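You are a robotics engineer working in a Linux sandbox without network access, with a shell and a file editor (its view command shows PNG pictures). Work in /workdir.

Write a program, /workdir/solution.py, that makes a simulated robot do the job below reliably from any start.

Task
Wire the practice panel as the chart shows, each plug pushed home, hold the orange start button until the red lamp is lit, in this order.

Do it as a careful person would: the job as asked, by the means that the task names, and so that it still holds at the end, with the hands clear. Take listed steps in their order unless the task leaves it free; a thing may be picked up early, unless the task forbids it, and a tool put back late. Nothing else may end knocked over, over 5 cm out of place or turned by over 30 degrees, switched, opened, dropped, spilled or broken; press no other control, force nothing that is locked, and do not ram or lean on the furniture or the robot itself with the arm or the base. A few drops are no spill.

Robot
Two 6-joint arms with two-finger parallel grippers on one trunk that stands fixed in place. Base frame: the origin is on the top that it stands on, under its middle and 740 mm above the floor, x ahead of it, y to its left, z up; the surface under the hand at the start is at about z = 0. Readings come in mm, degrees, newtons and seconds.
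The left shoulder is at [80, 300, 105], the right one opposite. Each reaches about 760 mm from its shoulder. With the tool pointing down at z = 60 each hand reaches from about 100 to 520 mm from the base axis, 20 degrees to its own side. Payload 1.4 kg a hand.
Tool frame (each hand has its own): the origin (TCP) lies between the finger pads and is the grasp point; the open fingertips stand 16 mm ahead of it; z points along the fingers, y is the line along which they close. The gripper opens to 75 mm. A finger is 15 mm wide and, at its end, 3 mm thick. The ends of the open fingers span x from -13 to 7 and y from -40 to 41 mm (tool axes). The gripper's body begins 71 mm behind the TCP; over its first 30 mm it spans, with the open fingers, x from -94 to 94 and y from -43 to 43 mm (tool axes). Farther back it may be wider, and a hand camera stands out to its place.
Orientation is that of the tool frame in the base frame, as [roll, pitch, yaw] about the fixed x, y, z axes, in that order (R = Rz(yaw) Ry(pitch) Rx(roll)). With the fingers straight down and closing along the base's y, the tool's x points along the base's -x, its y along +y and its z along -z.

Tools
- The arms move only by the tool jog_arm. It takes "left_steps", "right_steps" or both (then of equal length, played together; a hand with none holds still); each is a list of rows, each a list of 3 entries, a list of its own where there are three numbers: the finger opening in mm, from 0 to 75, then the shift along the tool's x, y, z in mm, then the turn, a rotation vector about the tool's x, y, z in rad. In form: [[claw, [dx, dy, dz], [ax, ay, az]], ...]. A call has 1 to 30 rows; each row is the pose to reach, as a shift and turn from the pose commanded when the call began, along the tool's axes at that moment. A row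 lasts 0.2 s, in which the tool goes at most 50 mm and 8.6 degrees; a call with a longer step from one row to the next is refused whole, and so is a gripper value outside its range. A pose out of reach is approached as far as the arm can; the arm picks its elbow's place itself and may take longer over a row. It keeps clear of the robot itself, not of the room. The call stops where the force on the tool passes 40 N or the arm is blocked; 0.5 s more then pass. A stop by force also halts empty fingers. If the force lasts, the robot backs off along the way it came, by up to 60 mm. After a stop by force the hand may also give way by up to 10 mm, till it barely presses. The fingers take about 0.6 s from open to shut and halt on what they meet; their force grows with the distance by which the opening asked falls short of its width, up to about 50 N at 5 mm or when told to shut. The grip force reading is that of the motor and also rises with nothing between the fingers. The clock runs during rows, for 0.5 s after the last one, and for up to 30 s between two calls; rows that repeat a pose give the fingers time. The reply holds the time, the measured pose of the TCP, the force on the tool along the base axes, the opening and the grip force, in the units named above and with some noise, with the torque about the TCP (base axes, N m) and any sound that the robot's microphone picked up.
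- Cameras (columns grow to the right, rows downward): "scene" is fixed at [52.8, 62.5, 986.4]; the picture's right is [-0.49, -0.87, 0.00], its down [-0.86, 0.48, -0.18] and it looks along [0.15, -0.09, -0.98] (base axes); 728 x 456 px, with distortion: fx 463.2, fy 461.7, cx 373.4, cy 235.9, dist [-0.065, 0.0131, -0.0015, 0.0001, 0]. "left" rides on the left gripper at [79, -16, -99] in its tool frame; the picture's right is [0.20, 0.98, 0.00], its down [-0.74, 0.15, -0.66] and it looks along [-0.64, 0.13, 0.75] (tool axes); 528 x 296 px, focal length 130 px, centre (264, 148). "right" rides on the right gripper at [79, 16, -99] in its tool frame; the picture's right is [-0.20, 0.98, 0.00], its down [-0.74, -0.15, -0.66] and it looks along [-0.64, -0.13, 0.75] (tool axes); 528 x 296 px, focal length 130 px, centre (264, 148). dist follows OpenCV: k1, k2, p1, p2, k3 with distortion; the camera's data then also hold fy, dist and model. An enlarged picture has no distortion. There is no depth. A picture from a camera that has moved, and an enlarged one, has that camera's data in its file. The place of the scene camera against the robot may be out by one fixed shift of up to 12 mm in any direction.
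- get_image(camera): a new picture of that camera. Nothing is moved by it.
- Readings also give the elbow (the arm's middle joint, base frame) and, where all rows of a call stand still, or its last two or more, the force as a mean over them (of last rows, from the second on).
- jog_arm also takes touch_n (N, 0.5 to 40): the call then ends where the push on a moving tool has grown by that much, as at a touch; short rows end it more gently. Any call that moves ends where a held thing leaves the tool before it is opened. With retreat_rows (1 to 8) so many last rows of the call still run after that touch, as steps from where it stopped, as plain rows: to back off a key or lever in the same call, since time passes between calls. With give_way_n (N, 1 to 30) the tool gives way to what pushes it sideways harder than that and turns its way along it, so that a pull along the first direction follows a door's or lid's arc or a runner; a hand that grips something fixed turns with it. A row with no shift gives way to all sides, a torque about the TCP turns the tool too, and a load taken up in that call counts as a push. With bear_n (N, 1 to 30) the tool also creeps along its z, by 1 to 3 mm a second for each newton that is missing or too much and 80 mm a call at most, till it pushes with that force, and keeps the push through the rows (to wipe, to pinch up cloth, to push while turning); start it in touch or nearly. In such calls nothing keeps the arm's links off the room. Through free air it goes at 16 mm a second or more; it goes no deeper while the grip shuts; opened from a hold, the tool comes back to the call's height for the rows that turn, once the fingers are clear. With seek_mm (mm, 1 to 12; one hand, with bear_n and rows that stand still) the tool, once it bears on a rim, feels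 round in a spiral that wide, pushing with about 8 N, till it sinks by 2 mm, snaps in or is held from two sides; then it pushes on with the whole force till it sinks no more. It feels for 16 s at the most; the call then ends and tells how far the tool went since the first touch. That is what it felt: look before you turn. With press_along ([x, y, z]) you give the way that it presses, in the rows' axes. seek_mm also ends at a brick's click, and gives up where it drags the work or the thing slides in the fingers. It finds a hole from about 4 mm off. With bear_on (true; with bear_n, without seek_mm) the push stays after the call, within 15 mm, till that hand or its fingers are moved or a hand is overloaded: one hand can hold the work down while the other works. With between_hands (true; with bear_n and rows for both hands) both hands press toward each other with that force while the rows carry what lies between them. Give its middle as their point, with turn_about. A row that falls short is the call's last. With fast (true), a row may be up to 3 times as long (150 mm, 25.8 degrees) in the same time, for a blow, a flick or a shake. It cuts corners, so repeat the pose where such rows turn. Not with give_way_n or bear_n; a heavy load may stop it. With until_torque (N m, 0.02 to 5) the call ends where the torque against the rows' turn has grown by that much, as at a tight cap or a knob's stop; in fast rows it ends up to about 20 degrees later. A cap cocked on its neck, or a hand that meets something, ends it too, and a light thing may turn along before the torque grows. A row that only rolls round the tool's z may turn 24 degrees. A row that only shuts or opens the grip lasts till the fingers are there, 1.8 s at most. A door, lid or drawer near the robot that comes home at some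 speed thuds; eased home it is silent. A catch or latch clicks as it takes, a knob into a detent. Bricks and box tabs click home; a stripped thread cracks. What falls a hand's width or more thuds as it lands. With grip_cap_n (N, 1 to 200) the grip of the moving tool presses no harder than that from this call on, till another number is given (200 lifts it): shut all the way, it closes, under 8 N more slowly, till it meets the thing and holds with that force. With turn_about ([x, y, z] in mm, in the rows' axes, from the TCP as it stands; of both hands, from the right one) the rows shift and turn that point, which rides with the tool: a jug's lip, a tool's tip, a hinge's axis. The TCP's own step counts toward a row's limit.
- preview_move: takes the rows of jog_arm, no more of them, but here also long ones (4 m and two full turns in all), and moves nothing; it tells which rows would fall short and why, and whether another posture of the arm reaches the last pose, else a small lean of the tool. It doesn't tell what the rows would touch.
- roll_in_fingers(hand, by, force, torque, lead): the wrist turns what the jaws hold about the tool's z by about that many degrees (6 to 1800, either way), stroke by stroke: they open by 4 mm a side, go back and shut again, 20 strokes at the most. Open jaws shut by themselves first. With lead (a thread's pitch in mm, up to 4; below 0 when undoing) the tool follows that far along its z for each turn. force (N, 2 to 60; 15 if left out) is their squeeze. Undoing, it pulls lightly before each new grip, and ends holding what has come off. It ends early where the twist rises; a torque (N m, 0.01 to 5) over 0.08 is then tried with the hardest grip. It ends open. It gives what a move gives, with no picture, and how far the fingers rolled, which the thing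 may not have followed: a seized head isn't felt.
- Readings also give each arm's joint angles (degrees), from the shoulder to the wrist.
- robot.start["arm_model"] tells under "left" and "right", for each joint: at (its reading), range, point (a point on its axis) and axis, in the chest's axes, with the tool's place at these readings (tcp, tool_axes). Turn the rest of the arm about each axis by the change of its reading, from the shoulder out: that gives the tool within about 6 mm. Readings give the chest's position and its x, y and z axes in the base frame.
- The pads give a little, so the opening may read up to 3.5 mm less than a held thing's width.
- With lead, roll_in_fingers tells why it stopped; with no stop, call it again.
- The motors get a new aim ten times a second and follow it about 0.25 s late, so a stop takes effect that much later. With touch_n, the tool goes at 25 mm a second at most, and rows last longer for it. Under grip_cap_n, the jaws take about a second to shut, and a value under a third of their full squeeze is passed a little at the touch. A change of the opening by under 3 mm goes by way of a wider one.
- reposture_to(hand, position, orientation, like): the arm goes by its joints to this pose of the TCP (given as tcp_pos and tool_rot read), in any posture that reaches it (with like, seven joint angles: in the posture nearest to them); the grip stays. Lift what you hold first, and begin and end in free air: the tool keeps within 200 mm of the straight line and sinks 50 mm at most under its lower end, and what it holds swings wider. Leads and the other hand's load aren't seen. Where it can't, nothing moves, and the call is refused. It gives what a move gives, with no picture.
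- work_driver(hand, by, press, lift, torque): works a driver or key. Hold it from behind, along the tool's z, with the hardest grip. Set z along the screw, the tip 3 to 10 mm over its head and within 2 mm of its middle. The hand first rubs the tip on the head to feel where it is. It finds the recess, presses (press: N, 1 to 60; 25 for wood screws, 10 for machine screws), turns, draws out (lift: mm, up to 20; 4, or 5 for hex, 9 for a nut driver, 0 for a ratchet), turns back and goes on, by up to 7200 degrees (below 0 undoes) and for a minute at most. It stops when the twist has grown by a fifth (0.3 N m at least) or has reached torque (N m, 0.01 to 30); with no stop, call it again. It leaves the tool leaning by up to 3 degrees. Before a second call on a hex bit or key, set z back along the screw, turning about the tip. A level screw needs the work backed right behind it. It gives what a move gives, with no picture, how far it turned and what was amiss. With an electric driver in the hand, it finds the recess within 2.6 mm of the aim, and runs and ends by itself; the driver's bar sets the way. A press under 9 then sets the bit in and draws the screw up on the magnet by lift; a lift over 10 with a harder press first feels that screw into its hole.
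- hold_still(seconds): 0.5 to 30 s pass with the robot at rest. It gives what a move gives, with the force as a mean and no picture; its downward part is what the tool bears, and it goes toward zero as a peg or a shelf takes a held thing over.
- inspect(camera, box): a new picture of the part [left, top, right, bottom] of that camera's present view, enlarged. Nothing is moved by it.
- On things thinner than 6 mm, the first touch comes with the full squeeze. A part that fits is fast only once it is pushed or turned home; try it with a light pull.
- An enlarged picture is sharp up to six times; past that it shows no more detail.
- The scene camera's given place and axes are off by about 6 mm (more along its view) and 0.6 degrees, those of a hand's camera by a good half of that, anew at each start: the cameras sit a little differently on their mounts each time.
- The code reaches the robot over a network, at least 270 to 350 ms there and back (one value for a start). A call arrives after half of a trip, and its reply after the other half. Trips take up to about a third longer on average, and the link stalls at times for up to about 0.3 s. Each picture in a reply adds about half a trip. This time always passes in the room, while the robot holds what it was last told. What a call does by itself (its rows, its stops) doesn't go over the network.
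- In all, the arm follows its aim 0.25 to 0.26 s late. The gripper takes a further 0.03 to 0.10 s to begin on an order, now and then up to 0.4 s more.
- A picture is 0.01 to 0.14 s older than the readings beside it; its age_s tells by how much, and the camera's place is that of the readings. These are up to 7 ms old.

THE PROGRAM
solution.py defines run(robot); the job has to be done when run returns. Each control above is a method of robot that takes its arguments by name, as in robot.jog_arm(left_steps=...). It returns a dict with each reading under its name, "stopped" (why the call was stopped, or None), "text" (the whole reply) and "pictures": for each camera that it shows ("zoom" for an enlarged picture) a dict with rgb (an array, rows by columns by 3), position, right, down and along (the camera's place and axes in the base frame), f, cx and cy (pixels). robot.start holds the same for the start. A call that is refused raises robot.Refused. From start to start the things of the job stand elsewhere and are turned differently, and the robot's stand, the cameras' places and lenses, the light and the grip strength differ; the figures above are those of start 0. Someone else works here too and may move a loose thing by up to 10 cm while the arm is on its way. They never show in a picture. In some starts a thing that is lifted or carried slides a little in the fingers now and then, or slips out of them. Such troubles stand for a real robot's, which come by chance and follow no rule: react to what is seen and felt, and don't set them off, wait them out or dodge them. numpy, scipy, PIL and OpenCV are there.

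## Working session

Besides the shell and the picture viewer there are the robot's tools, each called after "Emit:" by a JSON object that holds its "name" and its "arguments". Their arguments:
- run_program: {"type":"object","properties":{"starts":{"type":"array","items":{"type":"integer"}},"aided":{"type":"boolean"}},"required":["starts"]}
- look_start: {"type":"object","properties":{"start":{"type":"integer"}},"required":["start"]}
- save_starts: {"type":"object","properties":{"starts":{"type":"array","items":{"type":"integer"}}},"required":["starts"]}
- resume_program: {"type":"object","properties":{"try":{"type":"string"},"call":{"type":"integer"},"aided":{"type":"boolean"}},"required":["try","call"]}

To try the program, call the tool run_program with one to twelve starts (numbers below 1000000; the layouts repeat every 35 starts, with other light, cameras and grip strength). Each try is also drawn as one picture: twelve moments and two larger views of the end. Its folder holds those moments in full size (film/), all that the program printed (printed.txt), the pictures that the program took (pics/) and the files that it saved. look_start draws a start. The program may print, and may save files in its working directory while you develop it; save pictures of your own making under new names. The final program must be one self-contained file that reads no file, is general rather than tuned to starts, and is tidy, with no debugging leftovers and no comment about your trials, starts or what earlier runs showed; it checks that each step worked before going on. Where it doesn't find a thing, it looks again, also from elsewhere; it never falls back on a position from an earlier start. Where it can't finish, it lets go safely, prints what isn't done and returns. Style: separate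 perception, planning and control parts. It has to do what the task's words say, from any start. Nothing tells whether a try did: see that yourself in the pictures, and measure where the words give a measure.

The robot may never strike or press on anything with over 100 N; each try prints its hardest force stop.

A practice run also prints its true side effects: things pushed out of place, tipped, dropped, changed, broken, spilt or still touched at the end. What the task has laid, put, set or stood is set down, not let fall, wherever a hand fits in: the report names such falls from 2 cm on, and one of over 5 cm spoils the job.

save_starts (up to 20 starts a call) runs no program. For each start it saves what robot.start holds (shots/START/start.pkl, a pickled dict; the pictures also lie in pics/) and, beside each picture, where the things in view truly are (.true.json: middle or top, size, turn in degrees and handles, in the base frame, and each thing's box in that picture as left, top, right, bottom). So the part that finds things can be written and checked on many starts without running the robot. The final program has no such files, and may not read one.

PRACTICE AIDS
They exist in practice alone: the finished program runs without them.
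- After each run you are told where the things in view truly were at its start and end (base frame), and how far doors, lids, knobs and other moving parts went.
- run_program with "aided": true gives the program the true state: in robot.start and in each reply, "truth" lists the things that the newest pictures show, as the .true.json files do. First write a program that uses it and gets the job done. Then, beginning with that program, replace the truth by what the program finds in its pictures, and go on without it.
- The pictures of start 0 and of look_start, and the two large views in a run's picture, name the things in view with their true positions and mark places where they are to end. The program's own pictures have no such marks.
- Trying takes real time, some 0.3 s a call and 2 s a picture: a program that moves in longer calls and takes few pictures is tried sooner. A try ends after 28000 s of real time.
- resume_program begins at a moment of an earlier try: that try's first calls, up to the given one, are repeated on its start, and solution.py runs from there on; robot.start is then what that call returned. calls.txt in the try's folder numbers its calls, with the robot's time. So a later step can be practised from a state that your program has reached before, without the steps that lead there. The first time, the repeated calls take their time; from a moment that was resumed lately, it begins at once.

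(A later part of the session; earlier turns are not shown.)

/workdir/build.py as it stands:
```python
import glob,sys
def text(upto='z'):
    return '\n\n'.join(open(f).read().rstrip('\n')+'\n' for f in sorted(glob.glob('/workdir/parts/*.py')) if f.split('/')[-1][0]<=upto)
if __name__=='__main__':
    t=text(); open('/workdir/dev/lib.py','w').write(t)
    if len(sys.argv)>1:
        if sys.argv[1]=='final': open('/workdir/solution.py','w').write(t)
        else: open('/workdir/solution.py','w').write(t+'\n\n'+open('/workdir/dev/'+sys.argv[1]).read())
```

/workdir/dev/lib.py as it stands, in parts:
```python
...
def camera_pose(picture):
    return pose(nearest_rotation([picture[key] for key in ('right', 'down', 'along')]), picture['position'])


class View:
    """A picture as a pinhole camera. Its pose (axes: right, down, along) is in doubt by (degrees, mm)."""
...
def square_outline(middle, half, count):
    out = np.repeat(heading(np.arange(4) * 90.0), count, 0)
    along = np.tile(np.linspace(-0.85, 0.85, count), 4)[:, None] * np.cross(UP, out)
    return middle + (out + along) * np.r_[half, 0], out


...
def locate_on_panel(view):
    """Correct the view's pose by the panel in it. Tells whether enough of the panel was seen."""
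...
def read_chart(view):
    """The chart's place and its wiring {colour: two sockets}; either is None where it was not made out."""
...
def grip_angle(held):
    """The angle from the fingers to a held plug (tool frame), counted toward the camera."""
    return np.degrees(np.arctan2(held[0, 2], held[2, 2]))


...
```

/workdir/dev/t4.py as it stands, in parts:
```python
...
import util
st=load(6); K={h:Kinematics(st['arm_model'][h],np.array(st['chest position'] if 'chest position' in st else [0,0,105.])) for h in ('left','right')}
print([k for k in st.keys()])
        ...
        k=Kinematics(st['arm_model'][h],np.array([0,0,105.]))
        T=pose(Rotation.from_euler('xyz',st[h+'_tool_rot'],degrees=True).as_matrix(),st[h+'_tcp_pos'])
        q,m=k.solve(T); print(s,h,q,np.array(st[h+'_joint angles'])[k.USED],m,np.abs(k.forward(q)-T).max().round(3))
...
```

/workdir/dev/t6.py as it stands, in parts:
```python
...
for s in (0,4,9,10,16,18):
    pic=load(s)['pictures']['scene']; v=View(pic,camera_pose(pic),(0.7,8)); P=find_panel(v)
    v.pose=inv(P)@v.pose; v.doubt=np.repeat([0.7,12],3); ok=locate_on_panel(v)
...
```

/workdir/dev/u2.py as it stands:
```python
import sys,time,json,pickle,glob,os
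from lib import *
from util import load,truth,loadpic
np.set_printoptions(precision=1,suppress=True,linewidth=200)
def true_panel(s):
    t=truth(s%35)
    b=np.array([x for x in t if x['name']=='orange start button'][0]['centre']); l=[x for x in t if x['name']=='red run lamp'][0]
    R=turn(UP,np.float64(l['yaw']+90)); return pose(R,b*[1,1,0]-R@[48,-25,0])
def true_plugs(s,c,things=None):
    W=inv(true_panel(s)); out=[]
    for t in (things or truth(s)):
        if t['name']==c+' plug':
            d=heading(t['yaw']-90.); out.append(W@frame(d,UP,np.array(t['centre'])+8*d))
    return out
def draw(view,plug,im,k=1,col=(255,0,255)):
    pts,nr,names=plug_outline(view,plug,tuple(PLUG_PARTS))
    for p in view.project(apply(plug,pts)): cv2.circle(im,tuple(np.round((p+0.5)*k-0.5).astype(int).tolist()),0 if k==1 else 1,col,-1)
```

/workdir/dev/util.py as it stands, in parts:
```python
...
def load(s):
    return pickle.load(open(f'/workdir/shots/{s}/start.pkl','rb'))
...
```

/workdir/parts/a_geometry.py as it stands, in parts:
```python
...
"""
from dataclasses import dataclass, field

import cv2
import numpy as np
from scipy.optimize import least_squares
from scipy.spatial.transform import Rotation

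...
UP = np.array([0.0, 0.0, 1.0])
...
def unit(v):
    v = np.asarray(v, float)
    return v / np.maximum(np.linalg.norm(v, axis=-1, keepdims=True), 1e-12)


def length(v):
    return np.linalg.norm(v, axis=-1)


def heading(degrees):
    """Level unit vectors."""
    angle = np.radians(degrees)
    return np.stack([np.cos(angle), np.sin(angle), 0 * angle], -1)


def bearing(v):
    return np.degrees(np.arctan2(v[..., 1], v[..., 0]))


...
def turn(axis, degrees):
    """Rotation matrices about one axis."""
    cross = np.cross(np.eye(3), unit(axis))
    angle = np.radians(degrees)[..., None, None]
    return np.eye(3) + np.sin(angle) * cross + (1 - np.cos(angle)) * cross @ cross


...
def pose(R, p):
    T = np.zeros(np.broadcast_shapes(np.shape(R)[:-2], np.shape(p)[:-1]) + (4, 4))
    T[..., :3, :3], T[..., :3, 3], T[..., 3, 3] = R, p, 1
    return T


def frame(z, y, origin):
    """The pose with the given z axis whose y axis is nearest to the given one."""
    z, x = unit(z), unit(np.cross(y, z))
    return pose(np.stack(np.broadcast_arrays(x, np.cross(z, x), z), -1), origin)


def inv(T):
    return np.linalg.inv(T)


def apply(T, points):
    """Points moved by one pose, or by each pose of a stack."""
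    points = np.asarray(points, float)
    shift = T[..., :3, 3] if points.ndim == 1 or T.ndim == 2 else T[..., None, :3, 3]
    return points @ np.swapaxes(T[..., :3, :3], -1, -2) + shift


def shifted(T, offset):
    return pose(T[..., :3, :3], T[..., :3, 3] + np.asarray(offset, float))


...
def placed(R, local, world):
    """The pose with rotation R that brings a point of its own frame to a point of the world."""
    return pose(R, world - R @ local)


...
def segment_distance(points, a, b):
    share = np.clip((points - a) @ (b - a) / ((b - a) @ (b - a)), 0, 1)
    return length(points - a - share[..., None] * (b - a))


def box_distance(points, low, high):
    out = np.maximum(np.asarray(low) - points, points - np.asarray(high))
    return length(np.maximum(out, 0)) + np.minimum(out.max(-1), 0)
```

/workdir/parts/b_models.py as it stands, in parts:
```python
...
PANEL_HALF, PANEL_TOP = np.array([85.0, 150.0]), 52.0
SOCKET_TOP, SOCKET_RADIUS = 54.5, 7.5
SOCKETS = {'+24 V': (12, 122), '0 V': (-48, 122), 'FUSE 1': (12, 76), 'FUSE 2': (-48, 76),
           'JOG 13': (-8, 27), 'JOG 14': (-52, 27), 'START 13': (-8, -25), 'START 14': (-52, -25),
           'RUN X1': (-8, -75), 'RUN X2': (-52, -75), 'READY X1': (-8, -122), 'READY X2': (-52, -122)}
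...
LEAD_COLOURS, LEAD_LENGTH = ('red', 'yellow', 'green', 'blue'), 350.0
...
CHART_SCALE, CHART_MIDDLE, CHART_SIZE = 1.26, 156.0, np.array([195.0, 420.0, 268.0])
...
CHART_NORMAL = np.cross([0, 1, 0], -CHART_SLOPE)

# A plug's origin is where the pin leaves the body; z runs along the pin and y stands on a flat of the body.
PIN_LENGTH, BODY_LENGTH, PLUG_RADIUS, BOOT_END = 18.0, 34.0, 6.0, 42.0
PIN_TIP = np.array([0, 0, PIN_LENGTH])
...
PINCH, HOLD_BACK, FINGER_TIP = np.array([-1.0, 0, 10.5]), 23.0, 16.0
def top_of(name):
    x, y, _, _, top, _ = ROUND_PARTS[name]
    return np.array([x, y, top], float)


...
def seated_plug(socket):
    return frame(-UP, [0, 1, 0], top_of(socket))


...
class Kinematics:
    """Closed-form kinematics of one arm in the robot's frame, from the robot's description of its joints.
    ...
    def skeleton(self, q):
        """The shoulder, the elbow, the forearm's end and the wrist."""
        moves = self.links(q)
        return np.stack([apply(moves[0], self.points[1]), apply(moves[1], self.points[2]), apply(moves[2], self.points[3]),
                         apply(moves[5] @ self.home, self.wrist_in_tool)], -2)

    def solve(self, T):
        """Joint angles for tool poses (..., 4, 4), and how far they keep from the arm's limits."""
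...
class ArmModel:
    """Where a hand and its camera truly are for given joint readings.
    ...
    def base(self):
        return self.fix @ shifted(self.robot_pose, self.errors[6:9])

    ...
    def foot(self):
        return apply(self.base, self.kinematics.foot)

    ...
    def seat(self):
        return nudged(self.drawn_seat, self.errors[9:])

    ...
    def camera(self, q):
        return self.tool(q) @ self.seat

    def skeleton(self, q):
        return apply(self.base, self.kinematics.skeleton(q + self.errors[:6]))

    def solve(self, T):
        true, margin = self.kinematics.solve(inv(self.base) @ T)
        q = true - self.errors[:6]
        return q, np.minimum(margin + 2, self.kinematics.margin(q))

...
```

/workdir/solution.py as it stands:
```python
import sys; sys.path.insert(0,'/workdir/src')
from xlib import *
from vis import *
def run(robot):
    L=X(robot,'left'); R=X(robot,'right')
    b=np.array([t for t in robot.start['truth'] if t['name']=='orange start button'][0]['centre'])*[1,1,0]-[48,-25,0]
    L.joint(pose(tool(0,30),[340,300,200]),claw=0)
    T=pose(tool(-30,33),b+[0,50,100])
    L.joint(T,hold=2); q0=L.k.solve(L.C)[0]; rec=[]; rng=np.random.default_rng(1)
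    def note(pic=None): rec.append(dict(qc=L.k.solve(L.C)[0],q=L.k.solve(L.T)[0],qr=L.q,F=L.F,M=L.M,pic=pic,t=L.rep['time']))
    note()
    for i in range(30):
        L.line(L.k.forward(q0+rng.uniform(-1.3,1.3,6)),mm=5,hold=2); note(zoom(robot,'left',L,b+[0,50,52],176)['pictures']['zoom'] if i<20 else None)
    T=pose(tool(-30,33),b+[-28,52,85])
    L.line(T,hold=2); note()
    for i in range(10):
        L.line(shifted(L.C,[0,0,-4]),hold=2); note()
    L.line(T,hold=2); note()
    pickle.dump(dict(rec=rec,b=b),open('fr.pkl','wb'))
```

```bash
cd /workdir && cat > parts/f_planning.py <<'E'
# ======================================================================================================
# Planning
# ======================================================================================================

BEST_GRIP_ANGLE, GRIP_ANGLES = 31.0, (12.0, 46.0)
PICK_OPENING, RELEASE_OPENING, LOOK_OPENING = 27.0, 20.0, 27.0
PIVOT_HEIGHT, PIVOT_SWING = 65.0, 56.0
LEASH = LEAD_LENGTH - 45


def hand_balls(opening, camera_y):
    """Balls (x, y, z, radius) that cover a hand with some room for error, in the tool's frame."""
    finger = [(5, 14, 2), (-2, 14, 2), (3.5, 5, 3.5), (-9, 5, 3.5), (2, -8, 5.5), (-20, -7, 5.5), (0, -24, 8), (-18, -24, 8),
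              (-35, -24, 8), (-2, -44, 11), (-28, -44, 11), (-53, -44, 11), (-82, -62, 14)]
    return np.array([(x, side * (opening / 2 + 0.8 * r), z, r) for x, z, r in finger for side in (-1, 1)]
                    + [(x, y, -77, 18) for x in (-6, -44, -82) for y in (-30, 0, 30)]
                    + [(-44, 0, z, 38) for z in (-110, -140, -170)]
                    + [(20, 0, -122, 16), (55, camera_y / 2, -118, 16), (88, camera_y, -109, 26)])


def plug_balls(held):
    along = np.array([(16, 2.5), (8, 2.5), (-4, 6.5), (-17, 6.5), (-30, 6.5)])
    return np.c_[apply(held, along[:, :1] * UP), along[:, 1]]


def tilted(camera_side, tilt):
    """Tool rotations with the fingers down and the camera toward a level direction, sunk by a tilt."""
    angle = np.radians(tilt)[..., None]
    return frame(-np.cos(angle) * UP - np.sin(angle) * camera_side, np.cross(camera_side, UP), np.zeros(3))[..., :3, :3]


def grid(*ranges):
    return [values.ravel() for values in np.meshgrid(*ranges)]


def shortfall(value, wanted):
    return np.maximum(1 - value / wanted, 0) ** 2


@dataclass
class Choice:
    """A planned tool pose, what it costs, and the direction that belongs to it."""
    cost: float
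    tool: np.ndarray
    way: np.ndarray = None


@dataclass
class Room:
    """What the hands have to keep clear of."""
    pole: np.ndarray
    chart: np.ndarray = None
    seated: dict = field(default_factory=dict)

    def plug_distance(self, points):
        return reduce(np.minimum, [segment_distance(points, top_of(socket), top_of(socket) + 65 * UP) - PLUG_RADIUS
                                   for socket in self.seated], np.full(points.shape[:-1], 999.0))

    def distance(self, points):
        x, _, z = np.moveaxis(points, -1, 0)
        from_pole = length(points[..., :2] - self.pole[:2])
        distances = [z, BACK_WALL - x, from_pole - 26, np.maximum(from_pole - 52, z - 40), self.plug_distance(points)]
        distances += [box_distance(points, *box) for box in FIXED_BOXES]
        if self.chart is None:
            distances.append(box_distance(points, *CHART_ZONE))
        else:
            local = apply(inv(self.chart), points)
            behind = box_distance(local, CHART_SIZE * [0, -0.5, 0], CHART_SIZE * [1, 0.5, 1])
            distances.append(np.maximum(local @ CHART_NORMAL, behind) - 10)
        return reduce(np.minimum, distances)


class Planner:
    """Chooses poses and routes for one arm while the other stands still."""

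    def __init__(self, room, arm, other):
        self.room, self.arm, self.other = room, arm, other

    def clearance(self, q, opening, held=None, anchor=None):
        """The least free room around the arm for a stack of joint angles; anchor is the lead's fixed end."""
        model, other = self.arm.model, self.other
        balls = hand_balls(opening, model.drawn_seat[1, 3])
        balls = balls if held is None else np.r_[balls, plug_balls(held)]
        tools, joints = model.tool(q), model.skeleton(q)
        hand = apply(tools, balls[:, :3])
        links = [joints[:, k] + share * (joints[:, k + 1] - joints[:, k]) for k in (0, 1) for share in (0.25, 0.5, 0.75, 1)]
        points, radii = np.concatenate([hand, np.stack(links, 1)], 1), np.r_[balls[:, 3], [45] * len(links)]
        chain = [other.model.foot, *other.model.skeleton(other.q), other.tool[:3, 3]]
        rods = [*zip(chain, chain[1:], (55, 50, 45, 45, 65)), (chain[-2], other.camera[:3, 3], 40)]
        distances = reduce(np.minimum, [segment_distance(points, a, b) - r for a, b, r in rods], self.room.distance(points))
        upper_arm = joints[:, :1] + np.linspace(0, 0.8, 6)[:, None] * (joints[:, 1:2] - joints[:, :1])
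        own = np.minimum(length(hand[:, :, None] - upper_arm[:, None]).min(2) - 42,
                         segment_distance(hand, model.foot, model.foot + 90 * UP) - 50)
        clear = np.minimum((distances - radii).min(1), (own - balls[:, 3]).min(1))
        return clear if anchor is None else np.minimum(clear, LEASH - length(tools[:, :3, 3] - anchor))

    def rate(self, stages, opening, least=0.0, wanted=12.0, held=None, anchor=None):
        """What it costs to go through each row of tool poses (stage, option, 4, 4); infinite where it cannot."""
        q, margin = self.arm.model.solve(np.asarray(stages))
        margin = margin.min(0)
        costs, able = np.full(len(margin), np.inf), np.flatnonzero(margin > 1.5)
        if len(able):
            clear = np.min([self.clearance(stage[able], opening, held, anchor) for stage in q], 0)
            twist = ((q[0, able, 4] - 90) / 60) ** 2 + (q[0, able, 5] / 150) ** 2
            costs[able] = np.where(clear < least, np.inf, twist + 4 * shortfall(margin[able], 10) + 4 * shortfall(clear, wanted))
        return costs

    @staticmethod
    def ranked(costs, tools, ways=None):
        return [Choice(costs[i], tools[i], None if ways is None else ways[i])
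                for i in np.argsort(costs) if np.isfinite(costs[i])]

    def rests(self):
        """Folded poses off to the arm's own side, where it is out of the way and out of the picture."""
        model = self.arm.model
        ahead, outward = bearing(model.base[:3, 0]), np.sign(model.kinematics.foot[1])
        swing, reach = grid(np.r_[-30:91:15.0], [230.0, 270.0])
        way = heading(ahead + outward * swing)
        tools = pose(tilted(-way, np.full(len(way), 35.0)), model.foot + reach[:, None] * way + 200 * UP)
        return self.ranked(self.rate([tools], LOOK_OPENING, 5, 60) + ((swing - 55) / 50) ** 2 + reach / 200, tools)

    def outlooks(self, target, stand_off, clearance, tilts=(10, 25, 40, 55)):
        """Poses from which the fingers point at a target, so that the camera has it in free view."""
        azimuth, tilt, roll, distance = grid(np.r_[0:360:20.0], np.array(tilts, float), [-30.0, 0, 30], stand_off)
        R = tilted(heading(azimuth), tilt) @ turn(UP, roll)
        tools = pose(R, target - distance[:, None] * R[:, :, 2])
        return self.ranked(self.rate([tools], LOOK_OPENING, clearance, clearance + 30) + (tilt / 90) ** 2, tools)

    def unlike(self, choices, count):
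        """The best choice and others that differ most from it and from each other in their joint angles."""
        q = self.arm.model.solve(np.array([choice.tool for choice in choices]).reshape(-1, 4, 4))[0]
        costs, taken = np.array([choice.cost for choice in choices]), [0][:len(choices)]
        while 0 < len(taken) < min(count, len(choices)):
            taken.append(int((length(q[:, None] - q[taken]).min(1) - 12 * costs).argmax()))
        return [choices[i] for i in taken]

    def grasps(self, plug, others=(), anchor=None):
        """Ways to take a lying plug by its body, best first. Each way is the direction to come in from."""
        side, tip, lean, skew = grid([1.0, -1.0], np.r_[-24:25:8.0], np.r_[-24:25:12.0], [-18.0, 0, 18])
        axis = plug[:3, 2]
        R = tilted(side[:, None] * heading(bearing(axis) + skew), -tip) @ turn([1, 0, 0], lean)
        tools = placed(R, PINCH, apply(plug, [0, 0, -HOLD_BACK]))
        ways = unit(UP - 0.5 * R[:, :, 2])
        tips = apply(tools, [[1, y, FINGER_TIP] for y in (-PICK_OPENING / 2 - 1.5, PICK_OPENING / 2 + 1.5)])
        costs = self.rate([shifted(tools, rise * ways) for rise in (8, 45)], PICK_OPENING, 0, 5, anchor=anchor)
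        for other in others:
            apart = segment_distance(tips, apply(other, [0, 0, -BOOT_END]), apply(other, PIN_TIP)).min(1)
            costs += 12 * shortfall(apart - PLUG_RADIUS, 9)
        angle = np.degrees(np.arctan2(R[:, :, 0] @ axis, R[:, :, 2] @ axis))
        costs += np.abs(angle - BEST_GRIP_ANGLE) / 15 + 3 * (np.abs(angle - BEST_GRIP_ANGLE) > PIVOT_SWING + 6)
        return self.ranked(costs + (lean / 14) ** 2 + (skew / 13) ** 2, tools, ways)

    def pivots(self, held, near, anchor=None):
        """Poses in which the panel's wall has turned a held plug upright. Each way points out of that wall."""
        angle = grip_angle(held)
        turned = np.clip(BEST_GRIP_ANGLE + 2 * np.sign(angle - BEST_GRIP_ANGLE) - angle, -PIVOT_SWING, PIVOT_SWING)
        sites, ways = (a[:, None].repeat(6, 1).reshape(-1, 3) for a in square_outline(PIVOT_HEIGHT * UP, PANEL_HALF, 13))
        extra, askew = (np.tile(a, len(sites) // 6) for a in grid([0.0, 10.0], [-14.0, 0, 14]))
        R = tilted(np.sign(turned) * heading(bearing(ways) + askew), angle + turned - np.sign(turned) * extra)
        tools = placed(R, PINCH, sites + PLUG_RADIUS * ways)
        start = self.pivot_start(held, tools, ways)
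        costs = self.rate([tools, start, shifted(start, 45 * UP)], 2 * PLUG_RADIUS, 0, 8, anchor=anchor)
        costs += self.rate([start], 2 * PLUG_RADIUS, 0, 6, held) + 1.5 * (extra > 0) + (askew / 11) ** 2
        return self.ranked(costs + sum(length(sites - point) for point in near) / 150, tools, ways)

    @staticmethod
    def pivot_start(held, tool, way):
        """The pose from which the pin sets out toward the wall, low enough to ride up it."""
        tip = apply(tool @ held, PIN_TIP)
        beyond = ((apply(tool, PINCH) - tip) * way).sum(-1) - PLUG_RADIUS
        return shifted(tool, (beyond[..., None] + 12) * way - np.clip(tip[..., 2:] - 24, 0, 16) * UP)

    def insertions(self, held, socket, anchor=None):
        """Tool poses with the held plug home in a socket that the camera can see on the way."""
        tools = seated_plug(socket) @ pose(turn(UP, np.r_[0:360:10.0]), np.zeros(3)) @ inv(held)
        stages = [tools, shifted(tools, (PIN_LENGTH + 4) * UP), shifted(tools, 70 * UP)]
        costs = self.rate(stages, RELEASE_OPENING, 0, 14, anchor=anchor)
        eyes = apply(stages[1], self.arm.model.seat[:3, 3])
        sight = top_of(socket) + np.linspace(0, 1, 25)[:, None] * (eyes - top_of(socket))[:, None]
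        free = self.room.plug_distance(sight).min(1)
        return self.ranked(costs + np.where(free < 4, np.inf, 4 * shortfall(free, 22)), tools)

    def presses(self, point):
        """Poses with the shut fingertips on a button."""
        azimuth, tilt = grid(np.r_[0:360:15.0], [0.0, 10, 20, 30])
        tools = placed(tilted(heading(azimuth), tilt), np.array([2, 0, FINGER_TIP]), point)
        costs = self.rate([shifted(tools, rise * UP) for rise in (6, 35, 70)], 0, 0, 5)
        crowd = self.room.plug_distance(apply(tools, hand_balls(0, 0)[:, :3])).min(1)
        return self.ranked(costs + ((tilt - 15) / 20) ** 2 + 4 * shortfall(crowd, 50), tools)

    def route(self, goal, opening, held=None, anchor=None):
        """Joint angles to pass on the way to a goal, keeping clear of everything; None if there is no way."""
        model, start = self.arm.model, self.arm.q
        low, high = (model.kinematics.limits + [3, -3]).T
        ends = np.array([start, goal])
        lifted = [model.solve(shifted(model.tool(ends), rise * UP))[0] for rise in (30, 70, 130)]
        raised = [ends + [0, -back, fold, -fold / 2, 0, 0] for back, fold in ((10, 0), (20, 8), (35, 25), (45, 15))]
        nodes = np.r_[ends, np.clip(np.concatenate(lifted + raised), low, high)]
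        pairs = np.array(np.triu_indices(len(nodes), 1))
        shares = (1 - np.cos(np.linspace(0, np.pi, 17)))[:, None] / 2
        paths = nodes[pairs[0], None] + shares * (nodes[pairs[1]] - nodes[pairs[0]])[:, None]
        tools = model.tool(paths)
        steps = length(np.diff(tools[..., :3, 3], axis=1)) + 1.5 * length(np.diff(paths, axis=1))
        clear = self.clearance(paths.reshape(-1, 6), opening, held, anchor).reshape(len(paths), -1)
        height = tools[..., 2, 3]
        over_panel = np.maximum(1 - box_distance(tools[..., :2, 3], -PANEL_HALF, PANEL_HALF) / 60, 0).clip(0, 1)
        toll = 1 + 25 * shortfall(clear, 30) + 8 * shortfall(height, 110 + 90 * over_panel)
        costs = 30 + (steps * (toll[:, 1:] + toll[:, :-1]) / 2).sum(1)
        allowed = clear.min(1) > min(0, clear[0, 0], clear[0, -1]) - 2
        graph = np.zeros((len(nodes), len(nodes)))
        graph[tuple(pairs[:, allowed])] = costs[allowed]
        totals, before = dijkstra(graph, directed=False, indices=0, return_predecessors=True)
        if not np.isfinite(totals[1]):
            return None
        order = [1]
        while before[order[0]] != 0:
            order.insert(0, before[order[0]])
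        return nodes[order]
E
python - <<'E'
import re
p='/workdir/parts/a_geometry.py'; s=open(p).read()
s=s.replace("from dataclasses import dataclass, field\n","from dataclasses import dataclass, field\nfrom functools import reduce\n")
s=s.replace("from scipy.spatial.transform","from scipy.sparse.csgraph import dijkstra\nfrom scipy.spatial.transform")
open(p,'w').write(s)
p='/workdir/parts/b_models.py'; s=open(p).read()
s=s.replace("# A plug's origin","""# Boxes (low corner, high corner): the panel, its sockets, its buttons, and the neighbouring work place.
FIXED_BOXES = [([-85, -150, 0], [85, 150, PANEL_TOP]), ([-60, -130, 0], [20, 130, SOCKET_TOP]),
               ([34, -137, 0], [62, 85, 66]), ([215, 450, 0], [500, 950, 330])]
CHART_ZONE, BACK_WALL = ([150, -340, 0], [450, 340, 280]), 405.0

# A plug's origin""")
open(p,'w').write(s)
E
python build.py && cd dev && cat > t7.py <<'E'
from u2 import *
W={'red':['+24 V','FUSE 1'],'yellow':['FUSE 2','START 13'],'green':['START 14','RUN X1'],'blue':['0 V','RUN X2']}
class A:
    def __init__(s,st,h,R):
        k=Kinematics(st['arm_model'][h],np.array(st['chest position'])); T=pose(Rotation.from_euler('xyz',st[h+'_tool_rot'],degrees=True).as_matrix(),st[h+'_tcp_pos'])
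        s.model=ArmModel(k,R,inv(T)@camera_pose(st['pictures'][h])); s.q=k.solve(T)[0]
    tool=property(lambda s:s.model.tool(s.q)); camera=property(lambda s:s.model.camera(s.q))
def heldat(a,L=23): 
    ax=turn([0,1,0],np.float64(a))@UP; return frame(ax,[0,1,0],PINCH+L*ax)
if __name__=='__main__':
  for s in map(int,sys.argv[1:] or range(35)):
    st=load(s); R=inv(true_panel(s)); t0=time.time()
    pic=st['pictures']['scene']; v=View(pic,R@camera_pose(pic),(0.7,12)); locate_on_panel(v); place,_=read_chart(v)
    room=Room(R[:3,3],place); arms={h:A(st,h,R) for h in ('left','right')}
    P={h:Planner(room,arms[h],arms['right' if h=='left' else 'left']) for h in arms}
    out='%2d'%s
    for h in arms:
        r=P[h].rests(); g=arms[h].model.solve(r[0].tool)[0]; c0=P[h].clearance(arms[h].q[None],75)[0]; rt=P[h].route(g,27); arms[h].q=g
        out+=' %s c%.0f sw%.0f n%s o%d'%(h[0],c0,g[0],None if rt is None else len(rt),len(P[h].outlooks(PANEL_TOP*UP,[130.,190.],45)))
    for c in ('red','yellow','green','blue'):
        T=true_plugs(s,c); out+=' |'+c[0]
        for i,t in enumerate(T):
            best=(np.inf,)
            for h in arms:
                g=P[h].grasps(t)
                if not g: continue
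                held=inv(g[0].tool)@t; pv=P[h].pivots(held,[t[:3,3]]); ins=[P[h].insertions(heldat(31),k) for k in W[c]]
                ic=max(x[0].cost if x else 99 for x in ins); pc=pv[0].cost if pv else 99
                best=min(best,(g[0].cost+pc+ic,h[0],grip_angle(held),g[0].cost,pc,ic))
            out+=' NONE' if len(best)==1 else ' %s%.0f(%.0f,%.0f,%.0f)'%best[1:]
        for k in W[c]: room.seated[k]=c
    out+=' P'+str([round(x[0].cost,1) if x else None for x in (P[h].presses(top_of('START')) for h in arms)]).replace('np.float64','')
    print(out,'%.0fs'%(time.time()-t0),flush=True)
E
python t7.py
```

```text
 0 l c81 sw-60 n1 o85 r c10 sw-60 n2 o84 |r l66(2,2,0) |y r114(10,3,0) r106(8,3,0) |g l90(4,1,0) l90(4,1,0) |b r66(2,2,1) r66(2,2,1) P[(0.2), (0.2)] 3s
 1 l c42 sw-60 n1 o82 r c88 sw-60 n1 o70 |r l66(3,3,0) l66(2,3,0) |y l90(7,2,0) l90(4,2,0) |g r90(4,3,0) l90(4,1,0) |b l82(4,1,0) l66(4,1,0) P[(0.2), (0.3)] 3s
 2 l c-17 sw-60 n1 o66 r c-65 sw-60 n2 o84 |r l66(2,5,0) |y r90(5,1,0) r90(4,1,0) |g r90(4,2,0) r90(4,3,0) |b r66(2,3,0) r66(2,3,0) P[(1.1), (0.2)] 2s
 3 l c15 sw-60 n2 o74 r c27 sw-60 n1 o85 |r l66(2,3,0) l66(2,3,0) |y l66(3,3,0) r74(4,1,0) |g r70(6,2,0) r74(3,2,0) |b r74(3,2,0) r74(3,2,0) P[(1.1), (0.2)] 2s
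 4 l c86 sw-60 n1 o92 r c52 sw-60 n1 o92 |r l66(2,2,0) l90(4,2,0) |y l66(2,2,0) l82(4,2,0) |g r82(3,1,0) r74(3,2,0) |b r66(2,2,0) r66(2,2,0) P[(0.3), (0.3)] 2s
 5 l c30 sw-60 n1 o92 r c82 sw-60 n1 o92 |r l66(2,2,0) |y l66(2,2,0) |g r66(3,2,0) r66(2,2,0) |b r74(3,2,0) r74(3,3,0) P[(0.3), (0.3)] 2s
 6 l c18 sw-60 n1 o92 r c70 sw-60 n1 o93 |r l66(2,3,0) l66(2,2,0) |y r90(4,1,0) r90(4,1,0) |g r66(3,2,0) r66(2,2,0) |b r82(3,2,0) r82(3,2,0) P[(0.3), (0.3)] 3s
 7 l c54 sw-60 n1 o86 r c30 sw-60 n1 o97 |r l66(2,3,0) l66(2,2,0) |y r66(4,1,0) l66(3,3,0) |g l102(11,3,0) r82(6,2,0) |b r66(2,2,0) r66(2,3,0) P[(0.3), (0.2)] 2s
 8 l c88 sw-60 n1 o92 r c61 sw-60 n1 o92 |r l74(3,2,0) l74(3,2,0) |y l66(3,2,0) l74(3,2,0) |g r74(3,1,0) r74(3,2,0) |b r66(2,2,0) r66(2,2,0) P[(0.3), (0.3)] 2s
 9 l c98 sw-60 n1 o83 r c87 sw-60 n1 o70 |r l66(3,2,0) l66(2,2,0) |y l66(2,2,0) l66(2,2,0) |g r66(2,2,0) r66(2,2,0) |b l66(3,2,0) l66(4,2,0) P[(0.2), (0.3)] 2s
10 l c91 sw-60 n1 o92 r c88 sw-60 n1 o92 |r l82(3,2,0) l82(3,2,0) |y l78(6,3,0) r90(5,1,0) |g r90(4,2,0) r66(2,2,0) |b r66(3,2,0) r74(3,3,0) P[(0.3), (0.3)] 3s
11 l c72 sw-60 n1 o92 r c88 sw-60 n1 o93 |r l66(2,3,0) l66(2,3,0) |y l66(2,3,0) l66(2,2,0) |g r70(5,2,0) r74(3,2,0) |b r74(3,2,0) r74(3,2,0) P[(0.3), (0.3)] 3s
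12 l c88 sw-60 n1 o92 r c60 sw-60 n1 o92 |r l74(3,2,0) l74(3,2,0) |y l82(3,2,0) l82(3,2,0) |g r74(3,1,0) r74(3,2,0) |b r66(3,2,0) r66(2,2,0) P[(0.3), (0.3)] 3s
13 l c97 sw-60 n1 o58 r c42 sw-60 n1 o63 |r l66(3,2,0) l66(2,2,0) |y l66(2,3,0) l66(2,2,0) |g r66(2,2,0) r66(2,2,0) |b l82(6,1,0) l66(3,1,0) P[(0.2), (0.2)] 3s
14 l c21 sw-60 n1 o75 r c76 sw-60 n1 o68 |r l66(2,3,0) l66(2,2,0) |y l66(3,2,0) l66(3,2,0) |g l90(4,1,0) l90(4,1,0) |b r66(3,2,2) r66(3,2,2) P[(0.2), (0.2)] 3s
15 l c47 sw-60 n1 o92 r c79 sw-60 n1 o92 |r l74(3,2,0) l74(3,2,0) |y l74(3,2,0) l78(6,2,0) |g r66(3,2,0) r66(2,2,0) |b r66(2,3,0) r66(2,3,0) P[(0.3), (0.3)] 2s
16 l c68 sw-60 n1 o90 r c31 sw-60 n1 o80 |r l66(2,3,0) |y l82(3,3,0) l74(3,2,0) |g r90(4,2,0) l82(4,1,0) |b l66(3,2,0) l66(4,2,0) P[(0.2), (0.2)] 2s
17 l c39 sw-60 n1 o90 r c89 sw-60 n1 o80 |r l74(3,2,0) l74(3,2,0) |y l82(4,3,0) l82(9,3,0) |g r66(2,2,0) r66(2,2,0) |b r66(2,3,3) r66(2,3,3) P[(0.2), (0.2)] 2s
18 l c20 sw-60 n1 o92 r c86 sw-60 n1 o92 |r l63(5,3,0) l66(2,2,0) |y l66(3,2,0) l66(3,2,0) |g l114(9,3,0) r66(3,2,0) |b r66(3,2,0) r66(2,2,0) P[(0.3), (0.3)] 2s
19 l c17 sw-60 n1 o85 r c86 sw-60 n1 o96 |r l66(3,3,0) |y l66(3,2,0) l74(3,2,0) |g r66(3,1,0) r66(3,2,0) |b r74(3,2,0) r74(3,3,0) P[(0.3), (0.2)] 2s
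20 l c11 sw-60 n2 o74 r c60 sw-60 n1 o84 |r l66(2,3,0) r66(3,2,0) |y r66(3,1,0) r82(4,1,0) |g r74(3,1,0) r74(3,2,0) |b r66(2,3,0) P[(1.1), (0.2)] 2s
21 l c15 sw-60 n1 o92 r c88 sw-60 n1 o93 |r l66(3,2,0) l66(3,2,0) |y l66(3,2,0) l82(3,2,0) |g r82(3,1,0) r82(3,2,0) |b r74(3,2,0) r74(3,3,0) P[(0.3), (0.3)] 2s
22 l c10 sw-60 n2 o74 r c60 sw-60 n1 o84 |r r66(4,2,0) r66(3,2,0) |y l82(3,2,0) l86(6,2,0) |g r110(13,99,0) r66(4,2,0) |b r74(3,2,0) r74(3,3,0) P[(1.1), (0.2)] 3s
23 l c43 sw-60 n1 o89 r c-1 sw15 n1 o40 |r l66(3,2,0) l74(3,2,0) |y l74(4,1,0) l74(4,1,0) |g l90(5,1,0) l74(3,1,0) |b l74(3,2,0) l90(4,2,0) P[(0.1), None] 3s
24 l c12 sw-60 n2 o74 r c55 sw-60 n1 o86 |r l66(3,3,0) l66(3,2,0) |y l66(2,3,0) l66(2,3,0) |g r74(3,1,0) r74(3,1,0) |b P[(1.1), (0.2)] 2s
25 l c12 sw-60 n2 o74 r c64 sw-60 n1 o84 |r l74(3,3,0) l74(3,2,0) |y l74(3,3,0) r90(6,1,0) |g r82(3,2,0) r90(4,2,0) |b r66(2,2,0) r66(4,2,0) P[(1.1), (0.2)] 2s
26 l c12 sw-60 n2 o74 r c60 sw-60 n1 o86 |r l66(3,3,0) r66(3,1,0) |y r106(9,3,0) r90(4,1,0) |g l97(15,3,1) r68(6,2,0) |b r74(3,1,0) r74(3,2,0) P[(1.1), (0.2)] 2s
27 l c11 sw-60 n2 o74 r c63 sw-60 n1 o85 |r r66(4,2,0) r66(3,2,0) |y r82(4,1,0) r110(12,3,0) |g r82(3,2,0) r90(5,2,0) |b r63(5,2,0) P[(1.1), (0.2)] 2s
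28 l c53 sw-60 n1 o92 r c63 sw-60 n1 o93 |r l66(2,2,0) |y l66(2,3,0) l70(7,3,0) |g r66(2,2,0) r66(2,2,0) |b r66(2,2,0) r66(2,2,0) P[(0.3), (0.3)] 2s
29 l c92 sw-60 n1 o92 r c71 sw-60 n1 o92 |r l66(2,2,0) l66(2,2,0) |y l66(2,3,0) l82(3,3,0) |g |b r66(2,2,0) r66(2,2,0) P[(0.3), (0.3)] 2s
30 l c35 sw-60 n1 o54 r c88 sw-60 n1 o45 |r l66(3,3,0) l74(3,3,0) |y l66(2,2,0) l66(2,2,0) |g l82(4,2,0) l82(4,2,0) |b l66(3,2,0) l66(3,2,0) P[(0.1), None] 2s
31 l c15 sw-60 n1 o58 r c24 sw-60 n1 o63 |r l66(2,2,0) |y l74(3,2,0) l74(4,2,0) |g r90(5,2,0) r82(4,2,0) |b l66(3,2,0) l66(4,2,0) P[(0.2), (0.2)] 2s
32 l c88 sw-60 n1 o92 r c87 sw-60 n1 o93 |r l66(2,2,0) l66(2,2,0) |y l74(5,3,0) l90(4,3,0) |g r90(7,2,0) r90(4,2,0) |b r66(4,3,0) P[(0.3), (0.3)] 2s
33 l c90 sw-60 n1 o92 r c53 sw-60 n1 o92 |r l74(3,2,0) l74(3,2,0) |y l66(3,2,0) l82(3,2,0) |g r82(4,2,0) r74(3,2,0) |b r66(3,2,0) r66(2,2,0) P[(0.3), (0.3)] 2s
34 l c86 sw-60 n1 o92 r c40 sw-60 n1 o93 |r l66(2,2,0) l66(2,2,0) |y l66(2,3,0) l70(5,3,0) |g r66(2,2,0) r66(2,2,0) |b r90(4,2,0) r90(4,2,0) P[(0.3), (0.3)] 2s
```

```bash
cd /workdir && cat runs/017_start34/printed.txt | cut -c1-400 | grep -n '!' | tail -12; grep -n "preview" -r runs/*/printed.txt dev/*.py src/*.py | head -5; cat runs/015_start34/printed.txt | cut -c1-200 | tail -32; ls runs/015_start34; cat runs/017_start34/pics/057_zoom.json 2>/dev/null | head -c 600; ls runs/017_start34/pics | head
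```

```text
6:   ! ['the left tool went since the first touch: [-1.1, 0.3, -12.0]', 'stopped in row 5 (left hand): it sank and bears again, or is held from two sides; the comm']
15:   ! ['the left tool went since the first touch: [-0.4, 0.5, -6.0]', 'heard: snap', 'stopped in row 5 (left hand): it sank and bears again, or is held from two sides; the comm']
19:   ! ['heard: pop']
25:   ! ['the left tool went since the first touch: [-0.1, 0.3, -4.9]', 'heard: snap', 'stopped in row 5 (left hand): it sank and bears again, or is held from two sides; the comm']
29:   ! ['heard: pop']
35:   ! ['the left tool went since the first touch: [-1.4, -1.8, -1.9]']
 left t 15.3 p [287.2 195.   61.7] dp [ 2.2  0.  11.7] dq [-0.43, -1.61, -1.09, 1.28, -0.4, -0.52] F [-0.6 -0.4  1.8] gap 11.3 54.1
    [([288.0, 193.0, 40.0], -17.0, 54)] [ 3.4 -0.9 21.5] tooltilt 4.8
 left t 17.6 p [286.8 195.3  60. ] dp [ 1.8  0.3 10. ] dq [-0.33, -1.41, -1.09, 1.28, -0.2, -0.42] F [0.4 0.4 1.7] gap 11.9 6.2
    [([287.0, 193.0, 39.0], -17.0, 54)] [ 3.9 -0.5 20.8] tooltilt 4.9
 left t 19.5 p [285.5 189.8  59.7] dp [ 2.  -0.2  9.7] dq [-0.34, -1.38, -1.02, 1.07, -0.2, -0.54] F [-0.7  0.4  0.5] gap 11.9 6.0
    [([286.0, 188.0, 38.0], -17.0, 54)] [ 3.4 -0.6 21.5] tooltilt 4.9
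 left t 21.4 p [283.9 185.   59.5] dp [1.9 0.  9.5] dq [-0.25, -1.38, -0.92, 0.97, -0.19, -0.55] F [-0.3  1.2  0.4] gap 11.9 5.4
    [([284.0, 183.0, 38.0], -17.0, 54)] [ 3.6 -0.3 21.3] tooltilt 4.9
 left t 23.3 p [282.8 181.6  58.9] dp [2.3 1.6 8.9] dq [-0.56, -1.4, -0.81, 0.88, 0.01, -0.67] F [-0.4  1.9 -0.7] gap 11.9 5.6
    [([284.0, 180.0, 37.0], -17.0, 54)] [ 3.  -1.1 21.8] tooltilt 5.1
 left t 25.3 p [282.1 180.   57.7] dp [3.1 5.  7.7] dq [-0.76, -1.35, -0.67, 0.88, 0.92, -0.87] F [-0.2  2.7  0.2] gap 11.9 5.4
    [([283.0, 180.0, 36.0], -17.0, 53)] [ 2.  -0.4 21.6] tooltilt 6.0
 left t 27.2 p [280.6 178.7  57.2] dp [3.1 8.7 7.2] dq [-0.86, -1.52, -0.51, 1.08, 1.83, -0.77] F [0.5 4.  0.1] gap 11.9 5.7
    [([282.0, 179.0, 35.0], -17.0, 51)] [ 1.9 -0.9 22.1] tooltilt 6.9
 left t 29.1 p [277.  175.2  55.2] dp [ 1.  10.2  5.2] dq [-0.75, -1.21, -0.33, 1.49, 2.25, -0.57] F [-0.7  2.7  0. ] gap 11.9 4.7
    [([279.0, 177.0, 32.0], -16.0, 45)] [ 0.6 -1.2 23.3] tooltilt 7.2
 left t 31.1 p [274.6 170.3  54.8] dp [ 0.1 10.3  4.8] dq [-0.63, -1.33, -0.22, 1.5, 2.26, -0.55] F [-1.3  2.7  0. ] gap 11.9 5.0
    [([277.0, 175.0, 30.0], -16.0, 36)] [-2.1 -0.8 25.3] tooltilt 7.2
 left t 33.1 p [273.3 166.   54.4] dp [ 0.3 11.   4.4] dq [-0.7, -1.26, -0.09, 1.5, 2.28, -0.63] F [-2.2  2.3 -1.6] gap 11.9 4.5
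    [([276.0, 172.0, 29.0], -16.0, 30)] [-3.3 -0.6 26. ] tooltilt 7.2
 left t 35.1 p [272.1 163.1  54.4] dp [ 0.6 13.1  4.4] dq [-1.07, -1.32, -0.14, 1.81, 2.49, -0.4] F [-0.9  4.6 -2.4] gap 11.9 4.7
    [([276.0, 171.0, 28.0], -16.0, 26)] [-5.2 -1.4 27.3] tooltilt 7.5
 left t 37.2 p [283.6 202.2  55.7] dp [2.1 2.2 5.7] dq [0.23, -0.21, -1.31, 1.47, 1.3, 0.55] F [ 2.7 -0.9  1.1] gap 11.9 4.9
    [([285.0, 207.0, 29.0], -16.0, 27)] [-2.   0.1 27.1] tooltilt 6.3
 left t 39.5 p [282.8 201.4  55.8] dp [1.3 1.4 5.8] dq [0.03, -0.41, -1.11, 1.37, 0.7, 0.45] F [ 1.8 -1.9  0. ] gap 11.1 54.2
    [([285.0, 206.0, 29.0], -16.0, 28)] [-2.4 -0.6 27.2] tooltilt 5.7
calls.txt
film
film.png
pics
printed.txt
solution.py
{"position": [166.5, 112.6, 131.5], "right": [0.1758, 0.9753, -0.1341], "down": [0.2959, 0.0776, 0.952], "along": [0.9389, -0.2071, -0.2749], "f": 518.7, "cx": 260.0, "cy": 280.0, "age_s": 0.025}046_zoom.json
046_zoom.png
050_zoom.json
050_zoom.png
052_zoom.json
052_zoom.png
054_zoom.json
054_zoom.png
057_zoom.json
057_zoom.png
```

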